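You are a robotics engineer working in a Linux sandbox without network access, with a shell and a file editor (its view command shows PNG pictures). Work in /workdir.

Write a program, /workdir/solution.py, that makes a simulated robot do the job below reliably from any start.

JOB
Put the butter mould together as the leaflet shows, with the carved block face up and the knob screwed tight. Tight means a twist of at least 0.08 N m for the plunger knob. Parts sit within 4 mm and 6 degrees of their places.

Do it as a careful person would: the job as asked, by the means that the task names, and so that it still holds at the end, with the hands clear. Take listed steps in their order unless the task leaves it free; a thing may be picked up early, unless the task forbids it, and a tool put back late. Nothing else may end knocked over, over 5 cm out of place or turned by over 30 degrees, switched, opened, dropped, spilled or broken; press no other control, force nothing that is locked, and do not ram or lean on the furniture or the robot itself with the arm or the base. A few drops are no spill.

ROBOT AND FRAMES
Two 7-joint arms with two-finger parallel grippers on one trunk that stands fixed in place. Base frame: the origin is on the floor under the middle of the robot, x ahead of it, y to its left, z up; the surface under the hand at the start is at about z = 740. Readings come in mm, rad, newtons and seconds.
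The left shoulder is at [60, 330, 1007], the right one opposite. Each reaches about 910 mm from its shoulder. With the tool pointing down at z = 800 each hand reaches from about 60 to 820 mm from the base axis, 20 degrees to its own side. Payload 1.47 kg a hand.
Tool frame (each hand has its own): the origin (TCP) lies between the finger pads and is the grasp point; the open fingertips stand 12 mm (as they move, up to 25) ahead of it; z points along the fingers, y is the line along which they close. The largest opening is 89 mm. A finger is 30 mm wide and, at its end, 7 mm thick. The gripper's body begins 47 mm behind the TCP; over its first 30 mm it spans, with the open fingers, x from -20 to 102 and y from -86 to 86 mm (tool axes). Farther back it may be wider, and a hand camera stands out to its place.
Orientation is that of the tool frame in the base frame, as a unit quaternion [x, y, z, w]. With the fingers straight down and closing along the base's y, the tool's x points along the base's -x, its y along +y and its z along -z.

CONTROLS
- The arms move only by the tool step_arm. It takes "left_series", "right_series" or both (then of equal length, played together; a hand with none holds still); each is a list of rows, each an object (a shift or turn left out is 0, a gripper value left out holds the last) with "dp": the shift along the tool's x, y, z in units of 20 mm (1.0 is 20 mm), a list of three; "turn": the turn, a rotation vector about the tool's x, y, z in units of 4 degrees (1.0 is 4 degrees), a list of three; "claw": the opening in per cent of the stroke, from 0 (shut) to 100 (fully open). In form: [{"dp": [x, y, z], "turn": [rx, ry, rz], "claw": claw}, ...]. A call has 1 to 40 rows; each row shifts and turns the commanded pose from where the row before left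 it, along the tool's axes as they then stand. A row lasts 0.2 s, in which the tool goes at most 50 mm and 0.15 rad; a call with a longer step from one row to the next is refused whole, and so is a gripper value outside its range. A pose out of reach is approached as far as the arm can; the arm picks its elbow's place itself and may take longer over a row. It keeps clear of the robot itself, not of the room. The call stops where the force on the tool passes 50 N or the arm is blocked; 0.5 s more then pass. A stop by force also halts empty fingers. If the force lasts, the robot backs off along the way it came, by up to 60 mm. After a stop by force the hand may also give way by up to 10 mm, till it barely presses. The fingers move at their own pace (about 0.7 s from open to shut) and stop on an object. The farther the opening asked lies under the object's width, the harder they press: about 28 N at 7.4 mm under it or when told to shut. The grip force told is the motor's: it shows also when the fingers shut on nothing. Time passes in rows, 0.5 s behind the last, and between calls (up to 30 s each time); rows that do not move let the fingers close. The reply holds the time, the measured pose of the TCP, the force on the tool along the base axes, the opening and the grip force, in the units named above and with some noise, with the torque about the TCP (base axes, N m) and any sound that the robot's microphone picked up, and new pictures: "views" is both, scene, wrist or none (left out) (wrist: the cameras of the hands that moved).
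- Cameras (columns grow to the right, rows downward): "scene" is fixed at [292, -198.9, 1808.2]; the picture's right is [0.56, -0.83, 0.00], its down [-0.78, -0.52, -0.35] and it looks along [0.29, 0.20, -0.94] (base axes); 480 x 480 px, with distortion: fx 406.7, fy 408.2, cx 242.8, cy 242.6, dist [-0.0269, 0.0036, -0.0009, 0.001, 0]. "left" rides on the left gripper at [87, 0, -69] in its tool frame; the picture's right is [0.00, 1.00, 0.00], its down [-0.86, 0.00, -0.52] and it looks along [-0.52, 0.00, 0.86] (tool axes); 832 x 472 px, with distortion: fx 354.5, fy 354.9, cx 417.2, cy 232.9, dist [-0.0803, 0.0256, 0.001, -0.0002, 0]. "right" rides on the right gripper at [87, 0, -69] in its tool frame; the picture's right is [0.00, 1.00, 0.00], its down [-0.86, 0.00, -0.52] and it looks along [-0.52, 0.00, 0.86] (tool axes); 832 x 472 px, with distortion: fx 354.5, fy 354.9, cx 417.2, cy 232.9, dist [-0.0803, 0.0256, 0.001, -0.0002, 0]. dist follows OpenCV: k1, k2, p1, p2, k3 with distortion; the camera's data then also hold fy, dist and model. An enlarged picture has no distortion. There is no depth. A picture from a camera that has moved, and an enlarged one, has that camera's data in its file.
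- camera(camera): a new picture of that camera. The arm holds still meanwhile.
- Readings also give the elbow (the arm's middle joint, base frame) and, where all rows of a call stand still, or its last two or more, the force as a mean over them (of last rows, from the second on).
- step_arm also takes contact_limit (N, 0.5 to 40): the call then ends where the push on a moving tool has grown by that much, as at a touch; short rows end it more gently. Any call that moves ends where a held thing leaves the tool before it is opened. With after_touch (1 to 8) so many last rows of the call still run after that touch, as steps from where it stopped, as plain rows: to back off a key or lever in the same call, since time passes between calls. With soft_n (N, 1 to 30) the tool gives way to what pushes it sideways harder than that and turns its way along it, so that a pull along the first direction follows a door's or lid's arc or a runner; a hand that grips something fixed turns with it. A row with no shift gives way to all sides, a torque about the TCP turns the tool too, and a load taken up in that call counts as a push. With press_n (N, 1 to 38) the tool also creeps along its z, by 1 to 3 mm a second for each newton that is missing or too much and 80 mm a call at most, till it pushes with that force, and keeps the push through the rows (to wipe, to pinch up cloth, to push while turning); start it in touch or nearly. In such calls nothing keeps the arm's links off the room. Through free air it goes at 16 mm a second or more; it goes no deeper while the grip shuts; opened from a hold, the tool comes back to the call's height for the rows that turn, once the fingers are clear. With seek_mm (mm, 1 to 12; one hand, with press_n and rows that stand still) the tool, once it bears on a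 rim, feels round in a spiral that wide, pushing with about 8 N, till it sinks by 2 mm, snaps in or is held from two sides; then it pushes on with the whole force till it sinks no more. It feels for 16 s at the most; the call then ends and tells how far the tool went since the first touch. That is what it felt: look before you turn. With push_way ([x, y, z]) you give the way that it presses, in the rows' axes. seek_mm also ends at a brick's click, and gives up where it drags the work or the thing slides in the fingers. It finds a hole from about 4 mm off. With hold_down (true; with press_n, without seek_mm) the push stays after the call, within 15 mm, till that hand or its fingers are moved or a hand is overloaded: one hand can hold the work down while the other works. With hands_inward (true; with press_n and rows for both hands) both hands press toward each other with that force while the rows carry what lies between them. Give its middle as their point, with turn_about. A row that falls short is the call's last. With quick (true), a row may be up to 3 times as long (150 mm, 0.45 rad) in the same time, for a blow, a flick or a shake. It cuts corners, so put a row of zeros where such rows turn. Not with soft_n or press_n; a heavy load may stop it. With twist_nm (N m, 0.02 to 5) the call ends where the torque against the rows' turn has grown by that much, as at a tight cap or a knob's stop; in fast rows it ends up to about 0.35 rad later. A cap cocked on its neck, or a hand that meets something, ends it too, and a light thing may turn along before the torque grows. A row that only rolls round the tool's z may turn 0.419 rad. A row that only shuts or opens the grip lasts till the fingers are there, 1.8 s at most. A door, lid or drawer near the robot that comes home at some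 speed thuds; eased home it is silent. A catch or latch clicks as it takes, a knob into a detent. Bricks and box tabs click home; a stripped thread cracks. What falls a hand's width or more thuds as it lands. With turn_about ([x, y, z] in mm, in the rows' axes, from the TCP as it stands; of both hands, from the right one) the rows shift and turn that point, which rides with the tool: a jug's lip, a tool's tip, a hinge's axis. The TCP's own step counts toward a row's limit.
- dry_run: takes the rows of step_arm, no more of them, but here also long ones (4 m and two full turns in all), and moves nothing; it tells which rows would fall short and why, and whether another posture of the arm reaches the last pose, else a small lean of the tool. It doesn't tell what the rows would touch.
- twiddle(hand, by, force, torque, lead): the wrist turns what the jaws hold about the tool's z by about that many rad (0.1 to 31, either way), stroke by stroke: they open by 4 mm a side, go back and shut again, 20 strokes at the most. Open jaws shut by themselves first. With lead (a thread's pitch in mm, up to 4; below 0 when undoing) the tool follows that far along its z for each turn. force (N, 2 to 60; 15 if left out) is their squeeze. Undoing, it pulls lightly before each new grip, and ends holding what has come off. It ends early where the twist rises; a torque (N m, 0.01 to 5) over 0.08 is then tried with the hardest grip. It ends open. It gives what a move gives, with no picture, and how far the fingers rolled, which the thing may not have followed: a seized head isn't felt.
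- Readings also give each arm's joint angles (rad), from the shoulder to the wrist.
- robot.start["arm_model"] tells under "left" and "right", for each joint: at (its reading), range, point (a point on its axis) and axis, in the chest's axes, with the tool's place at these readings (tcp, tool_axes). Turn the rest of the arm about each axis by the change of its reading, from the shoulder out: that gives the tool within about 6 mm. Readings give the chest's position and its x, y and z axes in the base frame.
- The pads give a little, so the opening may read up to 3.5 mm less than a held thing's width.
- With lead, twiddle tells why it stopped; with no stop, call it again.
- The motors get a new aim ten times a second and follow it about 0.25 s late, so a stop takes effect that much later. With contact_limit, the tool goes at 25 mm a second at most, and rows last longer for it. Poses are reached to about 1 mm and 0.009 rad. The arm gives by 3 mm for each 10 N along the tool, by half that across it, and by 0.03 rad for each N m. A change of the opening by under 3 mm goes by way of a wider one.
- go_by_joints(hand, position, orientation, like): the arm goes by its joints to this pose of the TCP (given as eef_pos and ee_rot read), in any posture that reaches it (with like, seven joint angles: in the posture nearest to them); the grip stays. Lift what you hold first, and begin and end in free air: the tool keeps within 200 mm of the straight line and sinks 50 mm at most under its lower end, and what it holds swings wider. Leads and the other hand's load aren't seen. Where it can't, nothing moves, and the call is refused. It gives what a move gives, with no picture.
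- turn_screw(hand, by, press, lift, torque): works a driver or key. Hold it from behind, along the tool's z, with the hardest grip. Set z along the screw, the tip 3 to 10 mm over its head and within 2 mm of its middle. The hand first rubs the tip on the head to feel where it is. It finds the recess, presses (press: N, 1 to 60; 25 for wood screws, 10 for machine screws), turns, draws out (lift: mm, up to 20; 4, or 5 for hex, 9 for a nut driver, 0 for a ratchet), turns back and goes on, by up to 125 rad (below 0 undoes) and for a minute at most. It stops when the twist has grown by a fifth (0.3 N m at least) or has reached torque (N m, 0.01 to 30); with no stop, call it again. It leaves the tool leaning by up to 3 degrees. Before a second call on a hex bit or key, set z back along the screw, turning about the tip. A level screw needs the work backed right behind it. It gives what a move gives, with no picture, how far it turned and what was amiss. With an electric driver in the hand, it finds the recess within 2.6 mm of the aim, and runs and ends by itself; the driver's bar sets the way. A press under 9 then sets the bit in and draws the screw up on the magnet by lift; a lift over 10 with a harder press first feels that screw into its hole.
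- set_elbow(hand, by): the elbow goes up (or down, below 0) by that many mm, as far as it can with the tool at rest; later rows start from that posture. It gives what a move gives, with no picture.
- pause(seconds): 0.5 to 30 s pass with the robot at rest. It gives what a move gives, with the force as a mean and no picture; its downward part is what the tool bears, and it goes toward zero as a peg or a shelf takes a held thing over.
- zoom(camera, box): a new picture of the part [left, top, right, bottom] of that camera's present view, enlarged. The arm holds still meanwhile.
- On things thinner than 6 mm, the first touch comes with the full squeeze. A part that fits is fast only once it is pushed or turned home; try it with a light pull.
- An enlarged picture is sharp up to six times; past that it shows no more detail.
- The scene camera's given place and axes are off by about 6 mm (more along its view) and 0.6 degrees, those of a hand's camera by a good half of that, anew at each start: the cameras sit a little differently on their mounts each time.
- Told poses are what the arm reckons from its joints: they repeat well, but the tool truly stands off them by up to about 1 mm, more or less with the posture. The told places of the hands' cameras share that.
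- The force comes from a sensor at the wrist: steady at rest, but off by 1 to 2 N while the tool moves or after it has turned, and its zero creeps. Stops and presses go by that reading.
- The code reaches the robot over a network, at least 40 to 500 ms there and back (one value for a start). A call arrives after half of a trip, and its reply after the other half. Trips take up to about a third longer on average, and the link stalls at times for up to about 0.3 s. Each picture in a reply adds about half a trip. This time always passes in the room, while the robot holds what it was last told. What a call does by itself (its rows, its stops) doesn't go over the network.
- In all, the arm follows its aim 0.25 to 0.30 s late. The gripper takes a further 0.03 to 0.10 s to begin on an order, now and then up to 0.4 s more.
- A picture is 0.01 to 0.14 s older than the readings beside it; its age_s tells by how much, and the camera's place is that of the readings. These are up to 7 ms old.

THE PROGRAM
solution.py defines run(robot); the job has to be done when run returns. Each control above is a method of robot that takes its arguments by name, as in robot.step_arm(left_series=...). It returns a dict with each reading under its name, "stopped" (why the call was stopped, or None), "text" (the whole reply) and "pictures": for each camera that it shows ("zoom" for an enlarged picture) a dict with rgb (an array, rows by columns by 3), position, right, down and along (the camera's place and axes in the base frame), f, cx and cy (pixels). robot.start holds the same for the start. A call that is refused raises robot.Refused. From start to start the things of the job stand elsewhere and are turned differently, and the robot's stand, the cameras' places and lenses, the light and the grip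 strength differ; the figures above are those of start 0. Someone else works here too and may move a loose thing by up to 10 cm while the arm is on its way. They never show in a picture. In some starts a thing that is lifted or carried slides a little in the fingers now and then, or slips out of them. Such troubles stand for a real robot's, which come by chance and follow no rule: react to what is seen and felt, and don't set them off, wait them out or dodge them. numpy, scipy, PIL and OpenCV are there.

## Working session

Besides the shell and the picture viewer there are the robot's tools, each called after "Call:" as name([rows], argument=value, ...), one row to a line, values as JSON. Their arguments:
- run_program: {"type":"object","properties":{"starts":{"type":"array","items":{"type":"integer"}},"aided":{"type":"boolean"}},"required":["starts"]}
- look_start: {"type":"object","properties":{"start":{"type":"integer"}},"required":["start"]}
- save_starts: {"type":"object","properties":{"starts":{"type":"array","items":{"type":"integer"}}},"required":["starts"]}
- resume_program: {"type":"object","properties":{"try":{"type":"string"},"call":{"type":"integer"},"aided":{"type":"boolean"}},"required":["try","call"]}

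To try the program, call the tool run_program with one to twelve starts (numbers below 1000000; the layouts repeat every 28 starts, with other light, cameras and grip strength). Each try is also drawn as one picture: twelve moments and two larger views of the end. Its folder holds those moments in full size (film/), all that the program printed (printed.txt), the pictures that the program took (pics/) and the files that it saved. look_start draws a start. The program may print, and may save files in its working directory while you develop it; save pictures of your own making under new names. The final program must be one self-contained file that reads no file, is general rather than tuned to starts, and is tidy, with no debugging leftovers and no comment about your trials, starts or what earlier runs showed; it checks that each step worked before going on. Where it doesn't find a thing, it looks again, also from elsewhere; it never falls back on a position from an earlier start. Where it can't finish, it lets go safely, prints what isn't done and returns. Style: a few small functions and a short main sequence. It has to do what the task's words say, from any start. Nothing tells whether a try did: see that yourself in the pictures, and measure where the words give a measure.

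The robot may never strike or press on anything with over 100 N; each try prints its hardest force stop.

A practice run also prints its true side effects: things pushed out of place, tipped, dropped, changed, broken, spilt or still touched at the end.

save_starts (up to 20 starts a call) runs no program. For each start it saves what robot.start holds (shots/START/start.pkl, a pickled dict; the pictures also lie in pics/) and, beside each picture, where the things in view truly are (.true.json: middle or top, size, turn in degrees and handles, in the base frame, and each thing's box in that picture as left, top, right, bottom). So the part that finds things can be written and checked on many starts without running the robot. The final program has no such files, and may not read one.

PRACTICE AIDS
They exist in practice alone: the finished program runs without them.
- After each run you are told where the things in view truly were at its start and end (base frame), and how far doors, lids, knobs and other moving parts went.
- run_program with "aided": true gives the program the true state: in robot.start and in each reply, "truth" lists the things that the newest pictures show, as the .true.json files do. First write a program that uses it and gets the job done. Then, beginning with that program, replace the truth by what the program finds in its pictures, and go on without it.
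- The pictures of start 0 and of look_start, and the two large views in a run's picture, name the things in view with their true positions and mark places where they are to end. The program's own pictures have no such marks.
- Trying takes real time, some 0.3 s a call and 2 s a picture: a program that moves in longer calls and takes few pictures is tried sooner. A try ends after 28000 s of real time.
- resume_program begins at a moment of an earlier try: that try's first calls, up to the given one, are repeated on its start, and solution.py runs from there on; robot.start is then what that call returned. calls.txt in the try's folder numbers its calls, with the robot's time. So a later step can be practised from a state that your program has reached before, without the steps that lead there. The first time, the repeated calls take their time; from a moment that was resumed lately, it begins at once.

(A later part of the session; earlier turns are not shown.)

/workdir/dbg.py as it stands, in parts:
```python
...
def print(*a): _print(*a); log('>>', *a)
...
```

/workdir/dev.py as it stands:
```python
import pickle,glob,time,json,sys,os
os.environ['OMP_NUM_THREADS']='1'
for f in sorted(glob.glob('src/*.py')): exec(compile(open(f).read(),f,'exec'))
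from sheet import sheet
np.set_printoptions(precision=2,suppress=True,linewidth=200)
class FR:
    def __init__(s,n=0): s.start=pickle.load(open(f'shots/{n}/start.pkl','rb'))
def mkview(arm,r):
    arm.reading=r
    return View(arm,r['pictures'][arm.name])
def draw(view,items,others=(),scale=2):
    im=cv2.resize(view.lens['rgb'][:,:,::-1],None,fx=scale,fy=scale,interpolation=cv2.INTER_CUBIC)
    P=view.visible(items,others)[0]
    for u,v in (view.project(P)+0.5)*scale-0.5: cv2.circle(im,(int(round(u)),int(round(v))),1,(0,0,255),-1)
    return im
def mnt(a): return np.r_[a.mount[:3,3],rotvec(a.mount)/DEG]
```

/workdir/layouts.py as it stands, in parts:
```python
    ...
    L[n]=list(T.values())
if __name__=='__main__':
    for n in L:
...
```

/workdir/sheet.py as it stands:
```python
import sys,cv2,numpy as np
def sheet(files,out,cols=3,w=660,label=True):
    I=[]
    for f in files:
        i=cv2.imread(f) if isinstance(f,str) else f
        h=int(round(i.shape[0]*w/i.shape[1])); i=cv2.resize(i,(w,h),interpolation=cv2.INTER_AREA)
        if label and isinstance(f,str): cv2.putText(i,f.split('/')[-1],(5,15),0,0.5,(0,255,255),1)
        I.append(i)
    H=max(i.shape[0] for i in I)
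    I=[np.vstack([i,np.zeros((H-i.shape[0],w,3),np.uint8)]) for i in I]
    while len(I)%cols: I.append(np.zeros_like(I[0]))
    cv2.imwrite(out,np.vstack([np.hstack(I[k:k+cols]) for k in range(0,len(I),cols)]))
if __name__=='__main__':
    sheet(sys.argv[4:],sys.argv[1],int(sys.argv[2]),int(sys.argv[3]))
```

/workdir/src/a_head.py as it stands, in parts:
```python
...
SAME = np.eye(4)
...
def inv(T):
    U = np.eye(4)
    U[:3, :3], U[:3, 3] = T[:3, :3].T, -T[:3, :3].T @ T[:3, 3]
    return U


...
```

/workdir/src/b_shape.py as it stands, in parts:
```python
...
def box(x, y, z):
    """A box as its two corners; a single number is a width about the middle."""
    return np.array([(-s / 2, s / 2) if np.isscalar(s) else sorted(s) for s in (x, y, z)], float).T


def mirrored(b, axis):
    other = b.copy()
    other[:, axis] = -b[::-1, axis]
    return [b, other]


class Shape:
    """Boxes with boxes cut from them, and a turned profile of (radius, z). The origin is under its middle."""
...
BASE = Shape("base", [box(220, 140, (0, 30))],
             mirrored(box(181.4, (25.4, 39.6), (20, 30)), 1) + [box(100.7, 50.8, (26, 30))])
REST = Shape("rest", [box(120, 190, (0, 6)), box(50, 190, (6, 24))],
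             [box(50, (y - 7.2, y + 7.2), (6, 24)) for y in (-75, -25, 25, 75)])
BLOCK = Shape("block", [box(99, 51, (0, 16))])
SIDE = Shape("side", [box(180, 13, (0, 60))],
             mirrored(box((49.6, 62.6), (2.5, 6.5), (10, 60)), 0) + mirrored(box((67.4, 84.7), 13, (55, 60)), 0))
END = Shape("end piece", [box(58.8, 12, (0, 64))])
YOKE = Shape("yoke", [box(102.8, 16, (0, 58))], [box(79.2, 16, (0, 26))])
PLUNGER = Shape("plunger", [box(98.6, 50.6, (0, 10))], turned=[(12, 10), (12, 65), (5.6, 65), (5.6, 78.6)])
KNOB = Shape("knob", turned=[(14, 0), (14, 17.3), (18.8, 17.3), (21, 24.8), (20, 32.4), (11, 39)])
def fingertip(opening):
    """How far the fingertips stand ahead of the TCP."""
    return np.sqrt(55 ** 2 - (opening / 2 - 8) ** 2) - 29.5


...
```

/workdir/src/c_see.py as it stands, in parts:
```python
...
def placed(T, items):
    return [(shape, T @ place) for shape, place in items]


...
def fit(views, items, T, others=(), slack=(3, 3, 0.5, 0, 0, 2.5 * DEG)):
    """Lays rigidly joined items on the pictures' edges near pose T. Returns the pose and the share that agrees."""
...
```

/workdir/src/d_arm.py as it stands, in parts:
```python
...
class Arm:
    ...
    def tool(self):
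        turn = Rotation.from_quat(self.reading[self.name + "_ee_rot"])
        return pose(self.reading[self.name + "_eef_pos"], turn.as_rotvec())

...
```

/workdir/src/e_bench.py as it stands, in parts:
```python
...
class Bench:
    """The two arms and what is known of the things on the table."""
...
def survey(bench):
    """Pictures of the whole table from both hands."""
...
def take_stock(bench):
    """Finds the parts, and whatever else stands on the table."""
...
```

```bash
cd /workdir; tail -n +20 runs/014_start9/log.txt | cut -c1-190; cat > show.py <<'E'
exec(open('dev.py').read())
SH={s.name:s for s in (BASE,REST,BLOCK,SIDE,END,YOKE,PLUNGER,KNOB)}
def load(run):
    REC,FITS=pickle.load(open(glob.glob(f'runs/{run}*')[0]+'/rec.pkl','rb')); b=Bench(FR()); arms={a.name:a for a in b.arms}
    R={r[0]:r for r in REC}
    def view(no):
        _,n,r,m,p,h=R[no]; arms[n].mount=m; return mkview(arms[n],r)
    return R,FITS,view
def named(l): return [(SH[n],P) for n,P in l]
if __name__=='__main__':
    R,FITS,view=load(sys.argv[1]); ims=[]
    for no in map(int,sys.argv[2:]):
        v=view(no); F=[f for f in FITS if f[0]==no]
        items=[i for f in F for i in placed(f[3],named(f[1]))]
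        im=draw(v,items) if items else cv2.resize(v.lens['rgb'][:,:,::-1],None,fx=2,fy=2)
        cv2.putText(im,str(no),(10,40),0,1.3,(0,255,255),2); ims.append(im)
    sheet(ims,'v/a.png',1 if len(ims)==1 else 2,1400 if len(ims)==1 else 832)
E
```

```text
28 79s/106 r fit_part/insert/travel/move 4 [ 569.  -234.8  836.6] F [ 0.5  0.  -0.4] M [0.01 0.08 0.  ] w 50.8  
29 82s/110 r fit_part/insert/travel/move 9 [480.8   1.5 837. ] F [-0.2 -0.5 -0.6] M [ 0.08 -0.03 -0.01] w 50.8  
30 83s/112 r fit_part/insert/travel/move 2 [481.5   1.1 811.5] F [ 0.4 -0.1 -0.5] M [0.01 0.06 0.  ] w 50.8  
   fit refit_hold 31 block 0.92 [ 0.1   0.39 -1.82] [-0.   -3.02  0.03]
   fit sight 31 base 0.97 [-0.19 -2.5  -0.8 ] [-0.02  0.01  0.45]
32 85s/116 r fit_part/insert/line_up/move 3 [482.   -0.6 796.9] F [ 0.1 -0.1 -1.1] M [ 0.01  0.02 -0.01] w 50.8  
33 86s/118 r fit_part/insert/line_up/move 1 [481.9  -0.6 796.8] F [ 0.3  0.  -0.5] M [ 0.    0.04 -0.01] w 50.8  
34 87s/119 r fit_part/insert/line_up/move 1 [482.   -0.6 796.8] F [ 0.3  0.1 -0.3] M [-0.01  0.05 -0.01] w 50.8  
35 88s/121 r fit_part/insert/line_up/move 1 [482.5  -1.5 797.4] F [ 0.3 -0.2 -0.6] M [0.03 0.05 0.  ] w 50.8  
36 89s/123 r fit_part/insert/line_up/move 1 [482.1  -0.7 797.3] F [ 0.2 -0.2 -0.4] M [0.02 0.03 0.  ] w 50.8  
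37 91s/125 r fit_part/insert/move 5 [482.1  -0.4 792.4] F [-0.1  0.5  0.1] M [-0.1   0.02  0.  ] w 50.8 stopped in row 5 (right hand): the force on the tool changed by as much as was asked; 
>> block: 1.3 mm over its place
38 92s/127 r fit_part/release/grip 2 [481.6  -1.  792.7] F [-0.5  0.3 -0.1] M [-0.03 -0.07  0.  ] w 58.8  
39 94s/129 r fit_part/release/move 5 [481.   -1.9 837.1] F [-0.3  0.2 -0.1] M [-0.03 -0.04 -0.01] w 58.8  
40 96s/131 r fit_part/pick/travel/make_room/park/move 3 [480.3  -1.6 930.2] F [-0.2  0.5 -0.3] M [-0.07 -0.05  0.  ] w 58.8  
41 98s/133 r fit_part/pick/travel/make_room/park/move 10 [ 400.  -430.5 1030.8] F [0.3 0.6 0. ] M [-0.08  0.    0.  ] w 58.8  
42 102s/137 l fit_part/pick/travel/move 12 [658.1 205.9 850.1] F [0.1 0.5 0.1] M [-0.08  0.02  0.  ] w 28.8  
   fit pick 43 side 0.95 [2.63 2.05 0.  ] [ 0.    0.   -0.14]
44 105s/141 l fit_part/pick/move 1 [655.8 206.5 848.9] F [0.  0.6 0.2] M [-0.1   0.02  0.  ] w 28.8  
45 107s/143 l fit_part/pick/move 10 [655.4 206.9 804.2] F [ 0.  -0.1 -0.1] M [ 0.01  0.   -0.01] w 28.8  
46 109s/145 l fit_part/pick/grip 2 [655.4 206.9 804.4] F [0.2 0.3 0. ] M [-0.01 -0.02 -0.01] w 13.2  
   fit refit_hold 47 side 0.90 [-0.04  1.9  -0.86] [-0.05 -0.52  0.27]
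48 111s/151 l fit_part/insert/travel/move 4 [655.2 206.9 877.9] F [ 0.   0.1 -1.5] M [-0.01  0.    0.01] w 12.8  
49 116s/160 l fit_part/insert/travel/move 21 [468.3  29.1 879.4] F [-0.2  0.6 -1.1] M [-0.08 -0.01  0.  ] w 12.8  
50 117s/163 l fit_part/insert/travel/move 3 [468.4  28.7 848.3] F [-0.1  0.3 -1. ] M [-0.05 -0.01  0.  ] w 12.8  
   fit refit_hold 51 side 0.79 [ 0.11 -0.71  1.4 ] [ 0.06 -0.96  0.03]
   fit sight 51 base 0.93 [0.97 0.65 0.07] [-0.02  0.15 -0.29]
52 119s/166 l fit_part/insert/line_up/move 1 [469.2  28.8 844.6] F [-0.3  0.1 -0.8] M [-0.02 -0.03  0.  ] w 12.8  
53 120s/168 l fit_part/insert/line_up/move 1 [470.   29.9 843.3] F [-0.2  0.2 -0.9] M [-0.04 -0.02 -0.01] w 12.8  
54 121s/169 l fit_part/insert/line_up/move 1 [469.3  29.7 843.2] F [ 0.   0.2 -0.9] M [-0.03  0.    0.  ] w 12.8  
55 122s/171 l fit_part/insert/line_up/move 1 [469.4  29.9 842.7] F [-0.1  0.1 -0.8] M [-0.02 -0.02  0.  ] w 12.8  
56 123s/172 l fit_part/insert/line_up/move 1 [470.3  29.7 843.6] F [ 0.   0.2 -1. ] M [-0.04  0.    0.01] w 12.8  
57 124s/174 l fit_part/insert/line_up/move 1 [469.2  29.8 843. ] F [-0.1  0.1 -0.8] M [-0.03 -0.01  0.  ] w 12.8  
58 127s/179 l fit_part/insert/move 14 [469.   29.7 826.8] F [-0.3  0.   0.4] M [ 0.    0.   -0.01] w 12.8 stopped in row 12 (left hand): the force on the tool changed by as much as was asked
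>> side: 7.8 mm over its place
59 128s/181 l fit_part/insert/move 4 [468.4  29.3 848.8] F [-0.1 -0.1 -0.9] M [ 0.01 -0.01  0.  ] w 12.8  
   fit refit_hold 60 side 0.88 [1.57 0.67 0.08] [ 0.04  0.85 -0.07]
   fit sight 60 base 0.95 [ 0.35 -0.2  -0.14] [0.11 0.16 0.01]
61 130s/185 l fit_part/insert/line_up/move 2 [467.   28.9 842. ] F [-0.2  0.  -1. ] M [ 0.   -0.02 -0.01] w 12.8  
62 131s/188 l fit_part/insert/line_up/move 1 [468.4  29.1 843.4] F [-0.1 -0.1 -1. ] M [ 0.02 -0.01 -0.01] w 12.8  
63 132s/189 l fit_part/insert/line_up/move 1 [468.3  30.1 843.1] F [-0.2 -0.1 -0.7] M [ 0.02 -0.03 -0.01] w 12.8  
64 135s/195 l fit_part/insert/move 14 [467.7  29.  825.4] F [-0.7  0.2  0.2] M [-0.02  0.04  0.02] w 12.8 stopped in row 13 (left hand): the force on the tool changed by as much as was asked
>> side: 6.5 mm over its place
65 137s/198 l fit_part/insert/move 4 [468.   29.4 849. ] F [ 0.   0.1 -1.1] M [-0.01  0.01  0.01] w 12.8  
   fit refit_hold 66 side 0.89 [-0.48 -0.51  0.02] [0.05 0.03 0.05]
   fit sight 66 base 0.95 [-0.17  0.21 -0.14] [0.11 0.15 0.01]
67 139s/202 l fit_part/insert/line_up/move 2 [468.1  29.5 843.1] F [ 0.2  0.1 -0.9] M [-0.01  0.02  0.  ] w 12.8  
68 140s/204 l fit_part/insert/line_up/move 1 [468.2  29.5 842.9] F [ 0.2  0.1 -0.8] M [-0.02  0.03  0.01] w 12.8  
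69 141s/205 l fit_part/insert/line_up/move 1 [469.   29.5 842.5] F [ 0.1  0.1 -0.7] M [-0.03  0.01  0.  ] w 12.8  
70 142s/207 l fit_part/insert/line_up/move 1 [469.   29.5 843.4] F [-0.1  0.  -0.9] M [-0.01 -0.02  0.  ] w 12.8  
71 143s/208 l fit_part/insert/line_up/move 1 [468.1  29.4 843.4] F [ 0.2  0.  -0.8] M [-0.01  0.03  0.  ] w 12.8  
72 144s/210 l fit_part/insert/line_up/move 1 [469.   29.5 842.9] F [ 0.   0.1 -0.9] M [-0.01  0.01  0.01] w 12.8  
73 147s/215 l fit_part/insert/move 14 [467.9  29.3 826. ] F [-0.5  0.2  0.3] M [-0.03  0.07 -0.03] w 12.8 stopped in row 12 (left hand): the force on the tool changed by as much as was asked
>> side: 7.0 mm over its place
74 148s/219 l fit_part/insert/move 4 [467.9  29.5 849.1] F [ 0.   0.  -1.3] M [ 0.    0.   -0.01] w 12.8  
   fit refit_hold 75 side 0.89 [-0.38  0.21  0.12] [ 0.07 -0.09  0.03]
   fit sight 75 base 0.96 [-0.06 -0.15 -0.41] [ 0.17  0.17 -0.03]
76 150s/223 l fit_part/insert/line_up/move 2 [468.7  29.5 842.3] F [ 0.1  0.  -0.6] M [0.   0.01 0.  ] w 12.8  
77 151s/225 l fit_part/insert/line_up/move 1 [468.8  29.7 843.2] F [ 0.1  0.1 -0.8] M [-0.01  0.    0.  ] w 12.8  
78 154s/230 l fit_part/insert/move 14 [468.1  29.2 825.8] F [-0.5  0.1  0.1] M [ 0.    0.02 -0.01] w 12.8 stopped in row 12 (left hand): the force on the tool changed by as much as was asked
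>> side: 7.0 mm over its place
79 156s/233 l fit_part/insert/move 4 [468.7  29.2 849.4] F [-0.2  0.  -1.3] M [-0.01 -0.03 -0.01] w 12.8  
```

```bash
cd /workdir; python3 show.py 014 31 43 47 66; python3 - <<'E'
import pickle
REC,F=pickle.load(open('/workdir/runs/014_start9/rec.pkl','rb'))
for r in REC[8:]:
    print(r[0],r[2][r[1]+'_eef_pos'],[(t['name'],t['centre'],t['yaw'],t['tilt'],t['foot_top_z']) for t in r[2]['truth'] if t['name']==('carved block' if r[0]<40 else 'long side') and t['centre'][0]<690][:1])
print(REC[-1][3])
E
```

```text
23 [569.8, -234.7, 810.8] [('carved block', [569.0, -234.0, 748.0], -18.0, 0, [740.0, 756.0])]
27 [569.4, -235.2, 766.7] [('carved block', [569.0, -235.0, 748.0], -18.0, 0, [740.0, 756.0])]
31 [481.5, 1.1, 811.5] [('carved block', [480.0, 1.0, 793.0], 24.0, 2, [783.0, 802.0])]
43 [658.1, 205.9, 850.1] [('long side', [657.0, 206.0, 776.0], 101.0, 0, [746.0, 806.0])]
47 [655.4, 206.9, 804.4] [('long side', [655.0, 205.0, 776.0], 100.0, 0, [746.0, 806.0])]
51 [468.4, 28.7, 848.3] [('long side', [468.0, 28.0, 818.0], -155.0, 0, [787.0, 848.0])]
60 [468.4, 29.3, 848.8] [('long side', [469.0, 29.0, 818.0], -156.0, 2, [785.0, 852.0])]
66 [468.0, 29.4, 849.0] [('long side', [468.0, 29.0, 818.0], -156.0, 2, [786.0, 851.0])]
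75 [467.9, 29.5, 849.1] [('long side', [468.0, 29.0, 818.0], -155.0, 2, [786.0, 851.0])]
[[ 9.99946765e-01 -9.41672183e-03 -4.21805868e-03  2.38134765e+00]
 [ 9.41794493e-03  9.99955614e-01  2.70197987e-04 -1.64058108e+00]
 [ 4.21532708e-03 -3.09909047e-04  9.99991067e-01  1.02821881e+00]
 [ 0.00000000e+00  0.00000000e+00  0.00000000e+00  1.00000000e+00]]
```

View /workdir/v/a.png

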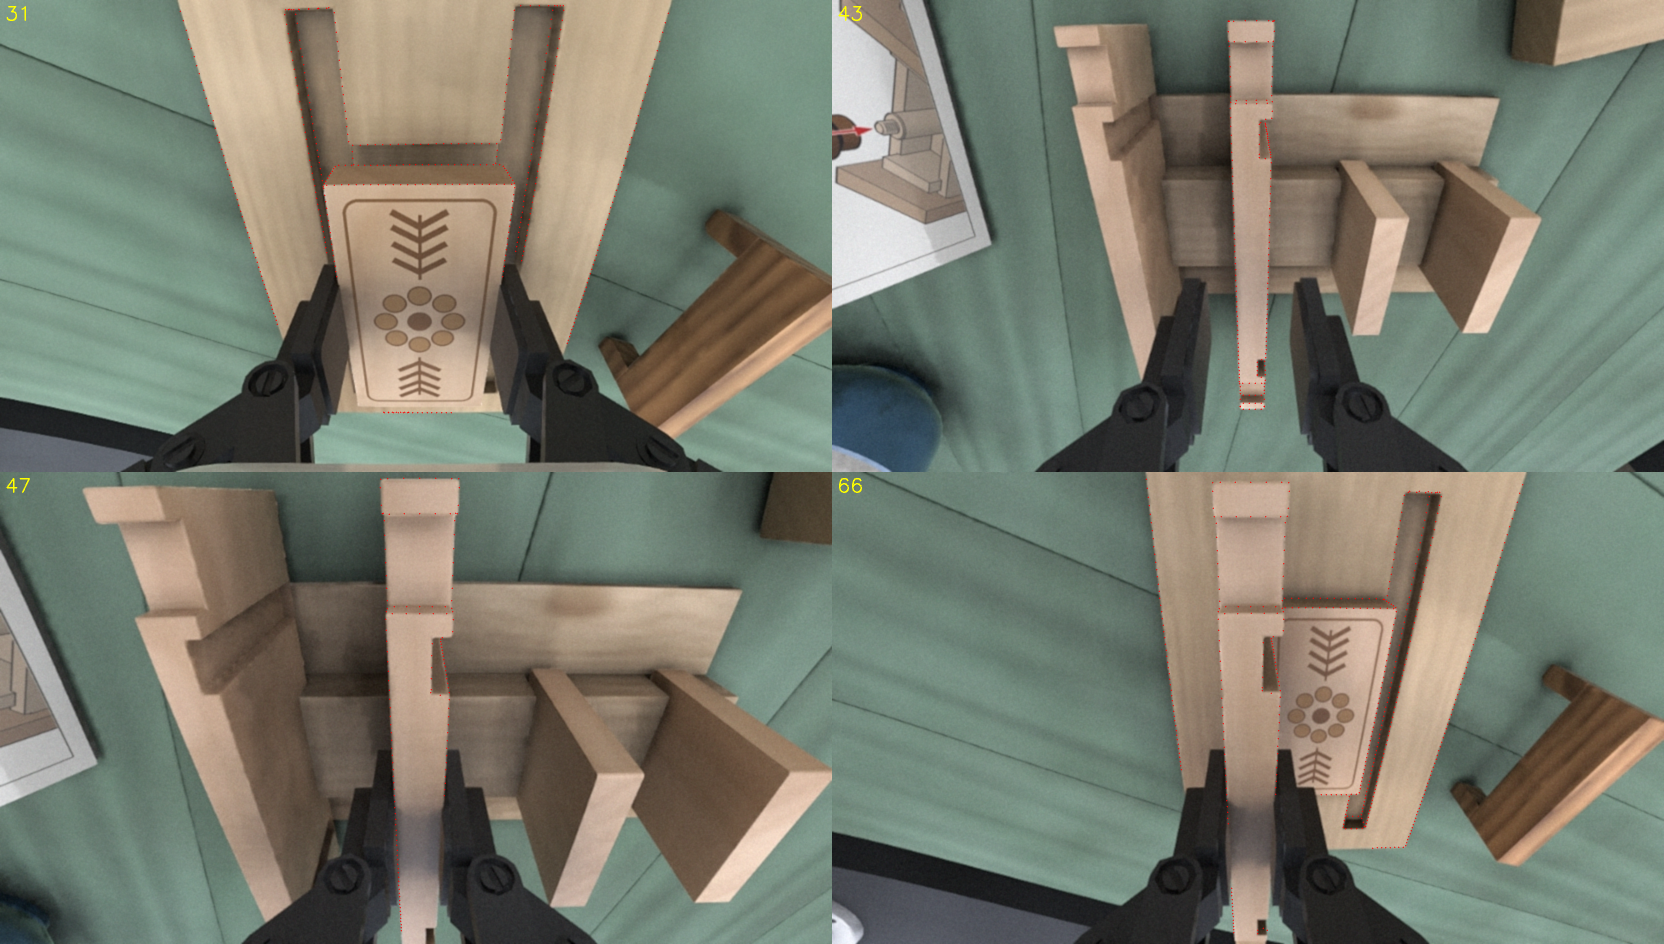

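```bash
cd /workdir; cat > t4.py <<'E'
exec(open('dev.py').read())
S=pickle.load(open('shots/9/start.pkl','rb')); print(S['right_grip_width'])
a=S['pictures']['right']['rgb'][:,:,::-1]
S2=pickle.load(open('runs/012_start9/survey.pkl','rb')); b=S2[4][1]['pictures']['right']['rgb'][:,:,::-1]; print(S2[4][1]['right_grip_width'])
g=lambda i:(255*(i/255.)**0.55).astype(np.uint8)
A=cv2.resize(g(a[250:472,150:400]),None,fx=3.4,fy=3.4,interpolation=cv2.INTER_CUBIC); B=cv2.resize(g(b[250:472,300:550]),None,fx=3.4,fy=3.4,interpolation=cv2.INTER_CUBIC)
cv2.imwrite('v/a.png',np.hstack([A,B]))
E
python3 t4.py; sed -n 12,20p runs/014_start9/log.txt | cut -c1-170
```

```text
88.8
10.0
19 44s/48 r take_stock/survey/move 13 [ 479.5  120.4 1059.4] F [0.1 0.2 0. ] M [ 0.02 -0.01  0.01] w 10.0  
21 70s/91 r fit_part/pick/travel/move 19 [ 569.8 -234.3  832.4] F [0.1 0.6 0.3] M [ 0.   -0.01  0.  ] w 67.2  
22 72s/93 r fit_part/pick/travel/move 2 [ 569.8 -234.7  810.8] F [ 0.5  0.7 -0.2] M [-0.02  0.04  0.  ] w 67.2  
   fit pick 23 block 0.93 [ 0.16  0.6  -0.22] [0.   0.   0.16]
24 73s/96 r fit_part/pick/move 1 [ 570.  -234.5  811.3] F [ 0.1  0.6 -0.3] M [ 0.   -0.01  0.01] w 67.2  
25 76s/99 r fit_part/pick/move 10 [ 569.5 -235.2  766.5] F [-0.3 -0.2  0.3] M [ 0.03 -0.05  0.  ] w 66.8  
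26 77s/101 r fit_part/pick/grip 2 [ 569.4 -235.2  766.7] F [ 0.2 -0.5  0.5] M [ 0.09  0.03 -0.01] w 50.8  
   fit refit_hold 27 block 0.84 [-0.17  0.47  1.06] [-0.04  1.51  0.11]
28 79s/106 r fit_part/insert/travel/move 4 [ 569.  -234.8  836.6] F [ 0.5  0.  -0.4] M [0.01 0.08 0.  ] w 50.8  
```

View /workdir/v/a.png

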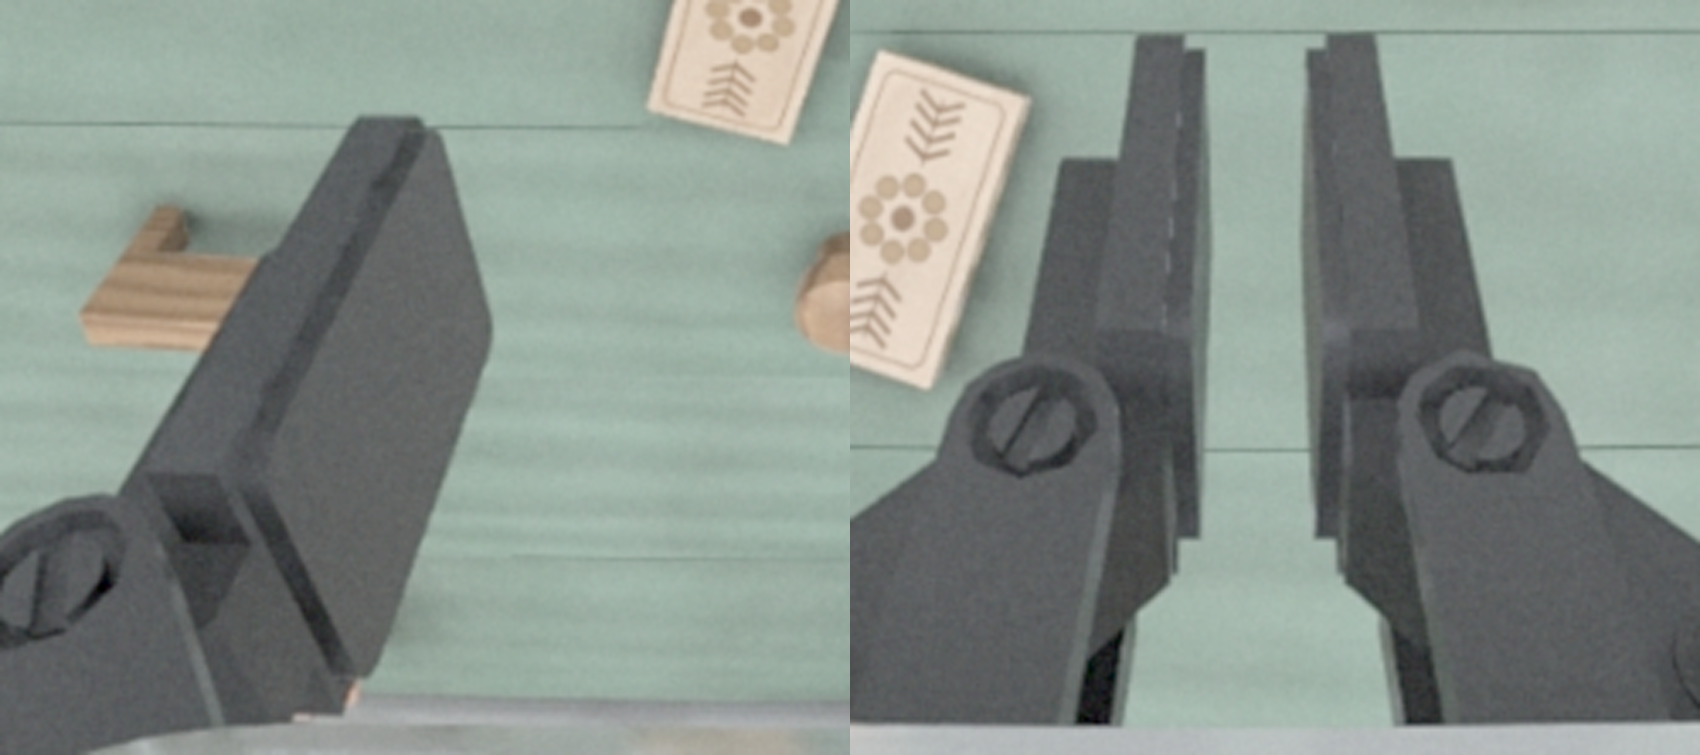

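```bash
cd /workdir; cat > t5.py <<'E'
exec(open('dev.py').read())
def tips(o,W=32,th=7,L=41):
    tip,y=fingertip(o),o/2
    return Shape('tips',mirrored(box(W,(y+2,y+th),(tip-L,tip)),1)+mirrored(box(W-2,(y,y+2),(tip-L+1,tip-1)),1))
NONE=Shape('n',[box(1,1,(-500,-499))])
ims=[]
for f in sys.argv[1:]:
    n0=int(f.split('start')[1])
    S=pickle.load(open(f+'/survey.pkl','rb')); fr=FR(n0); b=Bench(fr); arms={a.name:a for a in b.arms}
    V=[mkview(arms[n],r) for n,r in S]
    survey=lambda bench:V
    take_stock(b)
    for a in b.arms:
        v0=mkview(a,fr.start); vs=[v0]+[v for v in V if v.arm is a]; out=[]
        nom=inv(v0.tool)@v0.told
        print(f[5:],a.name,'survey mount',mnt(a),'nominal',nom[:3,3],'told spread',np.array([(inv(v.tool)@v.told)[:3,3] for v in vs[1:]]).mean(0)-nom[:3,3])
        for v,o in [(v0,88.8),(vs[1],10.),(vs[2],10.)]:
            v.told=v.tool@nom; v.fingers=(NONE,v.tool); it=[(tips(o),SAME)]
            T,sh=fit([v],it,v.tool,(),(2,2,2,0,0,0)); T,sh=fit([v],it,T,(),(1,1,1,0,0,0))
            out.append(f'{sh:.2f} {(inv(v.tool)@T)[:3,3]}')
            if len(ims)<3: ims.append(draw(v,placed(T,it),scale=4)[1000:,600:2700])
        print('     ',*out)
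sheet(ims[:2],'v/a.png',1,1500)
E
OMP_NUM_THREADS=1 python3 t5.py runs/012_start{9,15,22,18}
```

```text
012_start9 left survey mount [ 1.84 -1.51  0.94 -0.03 -0.24  0.47] nominal [ 86.64   0.93 -70.33] told spread [ 0.62 -1.41  0.2 ]
      0.75 [-0.22  2.3  -0.58] 0.80 [-1.04  2.35  0.96] 0.75 [-0.98  2.36  0.86]
012_start9 right survey mount [ 0.18  6.63 -5.18  0.12 -0.25  0.21] nominal [ 87.4  -0.5 -68.1] told spread [0.88 0.98 0.08]
      0.71 [-0.86 -0.28  1.12] 0.83 [-1.58 -0.27  0.83] 0.80 [-1.51 -0.26  0.68]
012_start15 left survey mount [ 3.06 -0.25  0.31 -0.25 -0.07 -0.33] nominal [ 86.2   0.9 -70.4] told spread [ 0.68 -1.25  0.28]
      0.75 [-1.12  1.33 -0.24] 0.86 [-1.96  1.27  1.31] 0.81 [-1.82  1.25  1.16]
012_start15 right survey mount [ 1.32  2.9   5.88 -0.13  0.5  -0.47] nominal [ 85.56  -0.33 -68.97] told spread [1.2  0.38 0.22]
      0.76 [-0.74  0.22  0.23] 0.76 [-4.21  0.18  6.15] 0.77 [-4.24  0.17  3.71]
012_start22 left survey mount [4.3  3.51 3.04 0.1  0.04 0.03] nominal [ 87.4   0.6 -70.4] told spread [-0.79 -0.72  0.23]
      0.73 [ 0.77  1.78 -0.96] 0.86 [-1.87  1.66  2.91] 0.81 [-2.01  1.69  2.24]
012_start22 right survey mount [ 4.9  -1.95 -4.81  0.01 -0.16  0.09] nominal [ 85.9   0.9 -68.9] told spread [ 0.85 -0.93 -0.07]
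      0.77 [-1.29  1.03 -0.48] 0.74 [ 0.65  1.18 -1.09] 0.83 [ 1.1   1.28 -1.44]
012_start18 left survey mount [ 0.03  2.82 -0.96  0.13 -0.08  0.41] nominal [ 86.96  -1.13 -70.37] told spread [0.07 1.75 0.13]
      0.68 [ 0.03 -0.2   1.66] 0.88 [-3.04 -0.12  3.72] 0.81 [-3.   -0.13  3.36]
012_start18 right survey mount [-1.89 -0.33  3.47 -0.17 -0.11 -0.1 ] nominal [ 87.76   0.   -68.78] told spread [-1.85  0.04 -0.25]
      0.77 [ 1.4   0.33 -0.09] 0.83 [0.33 0.34 1.51] 0.79 [0.62 0.37 1.27]
```

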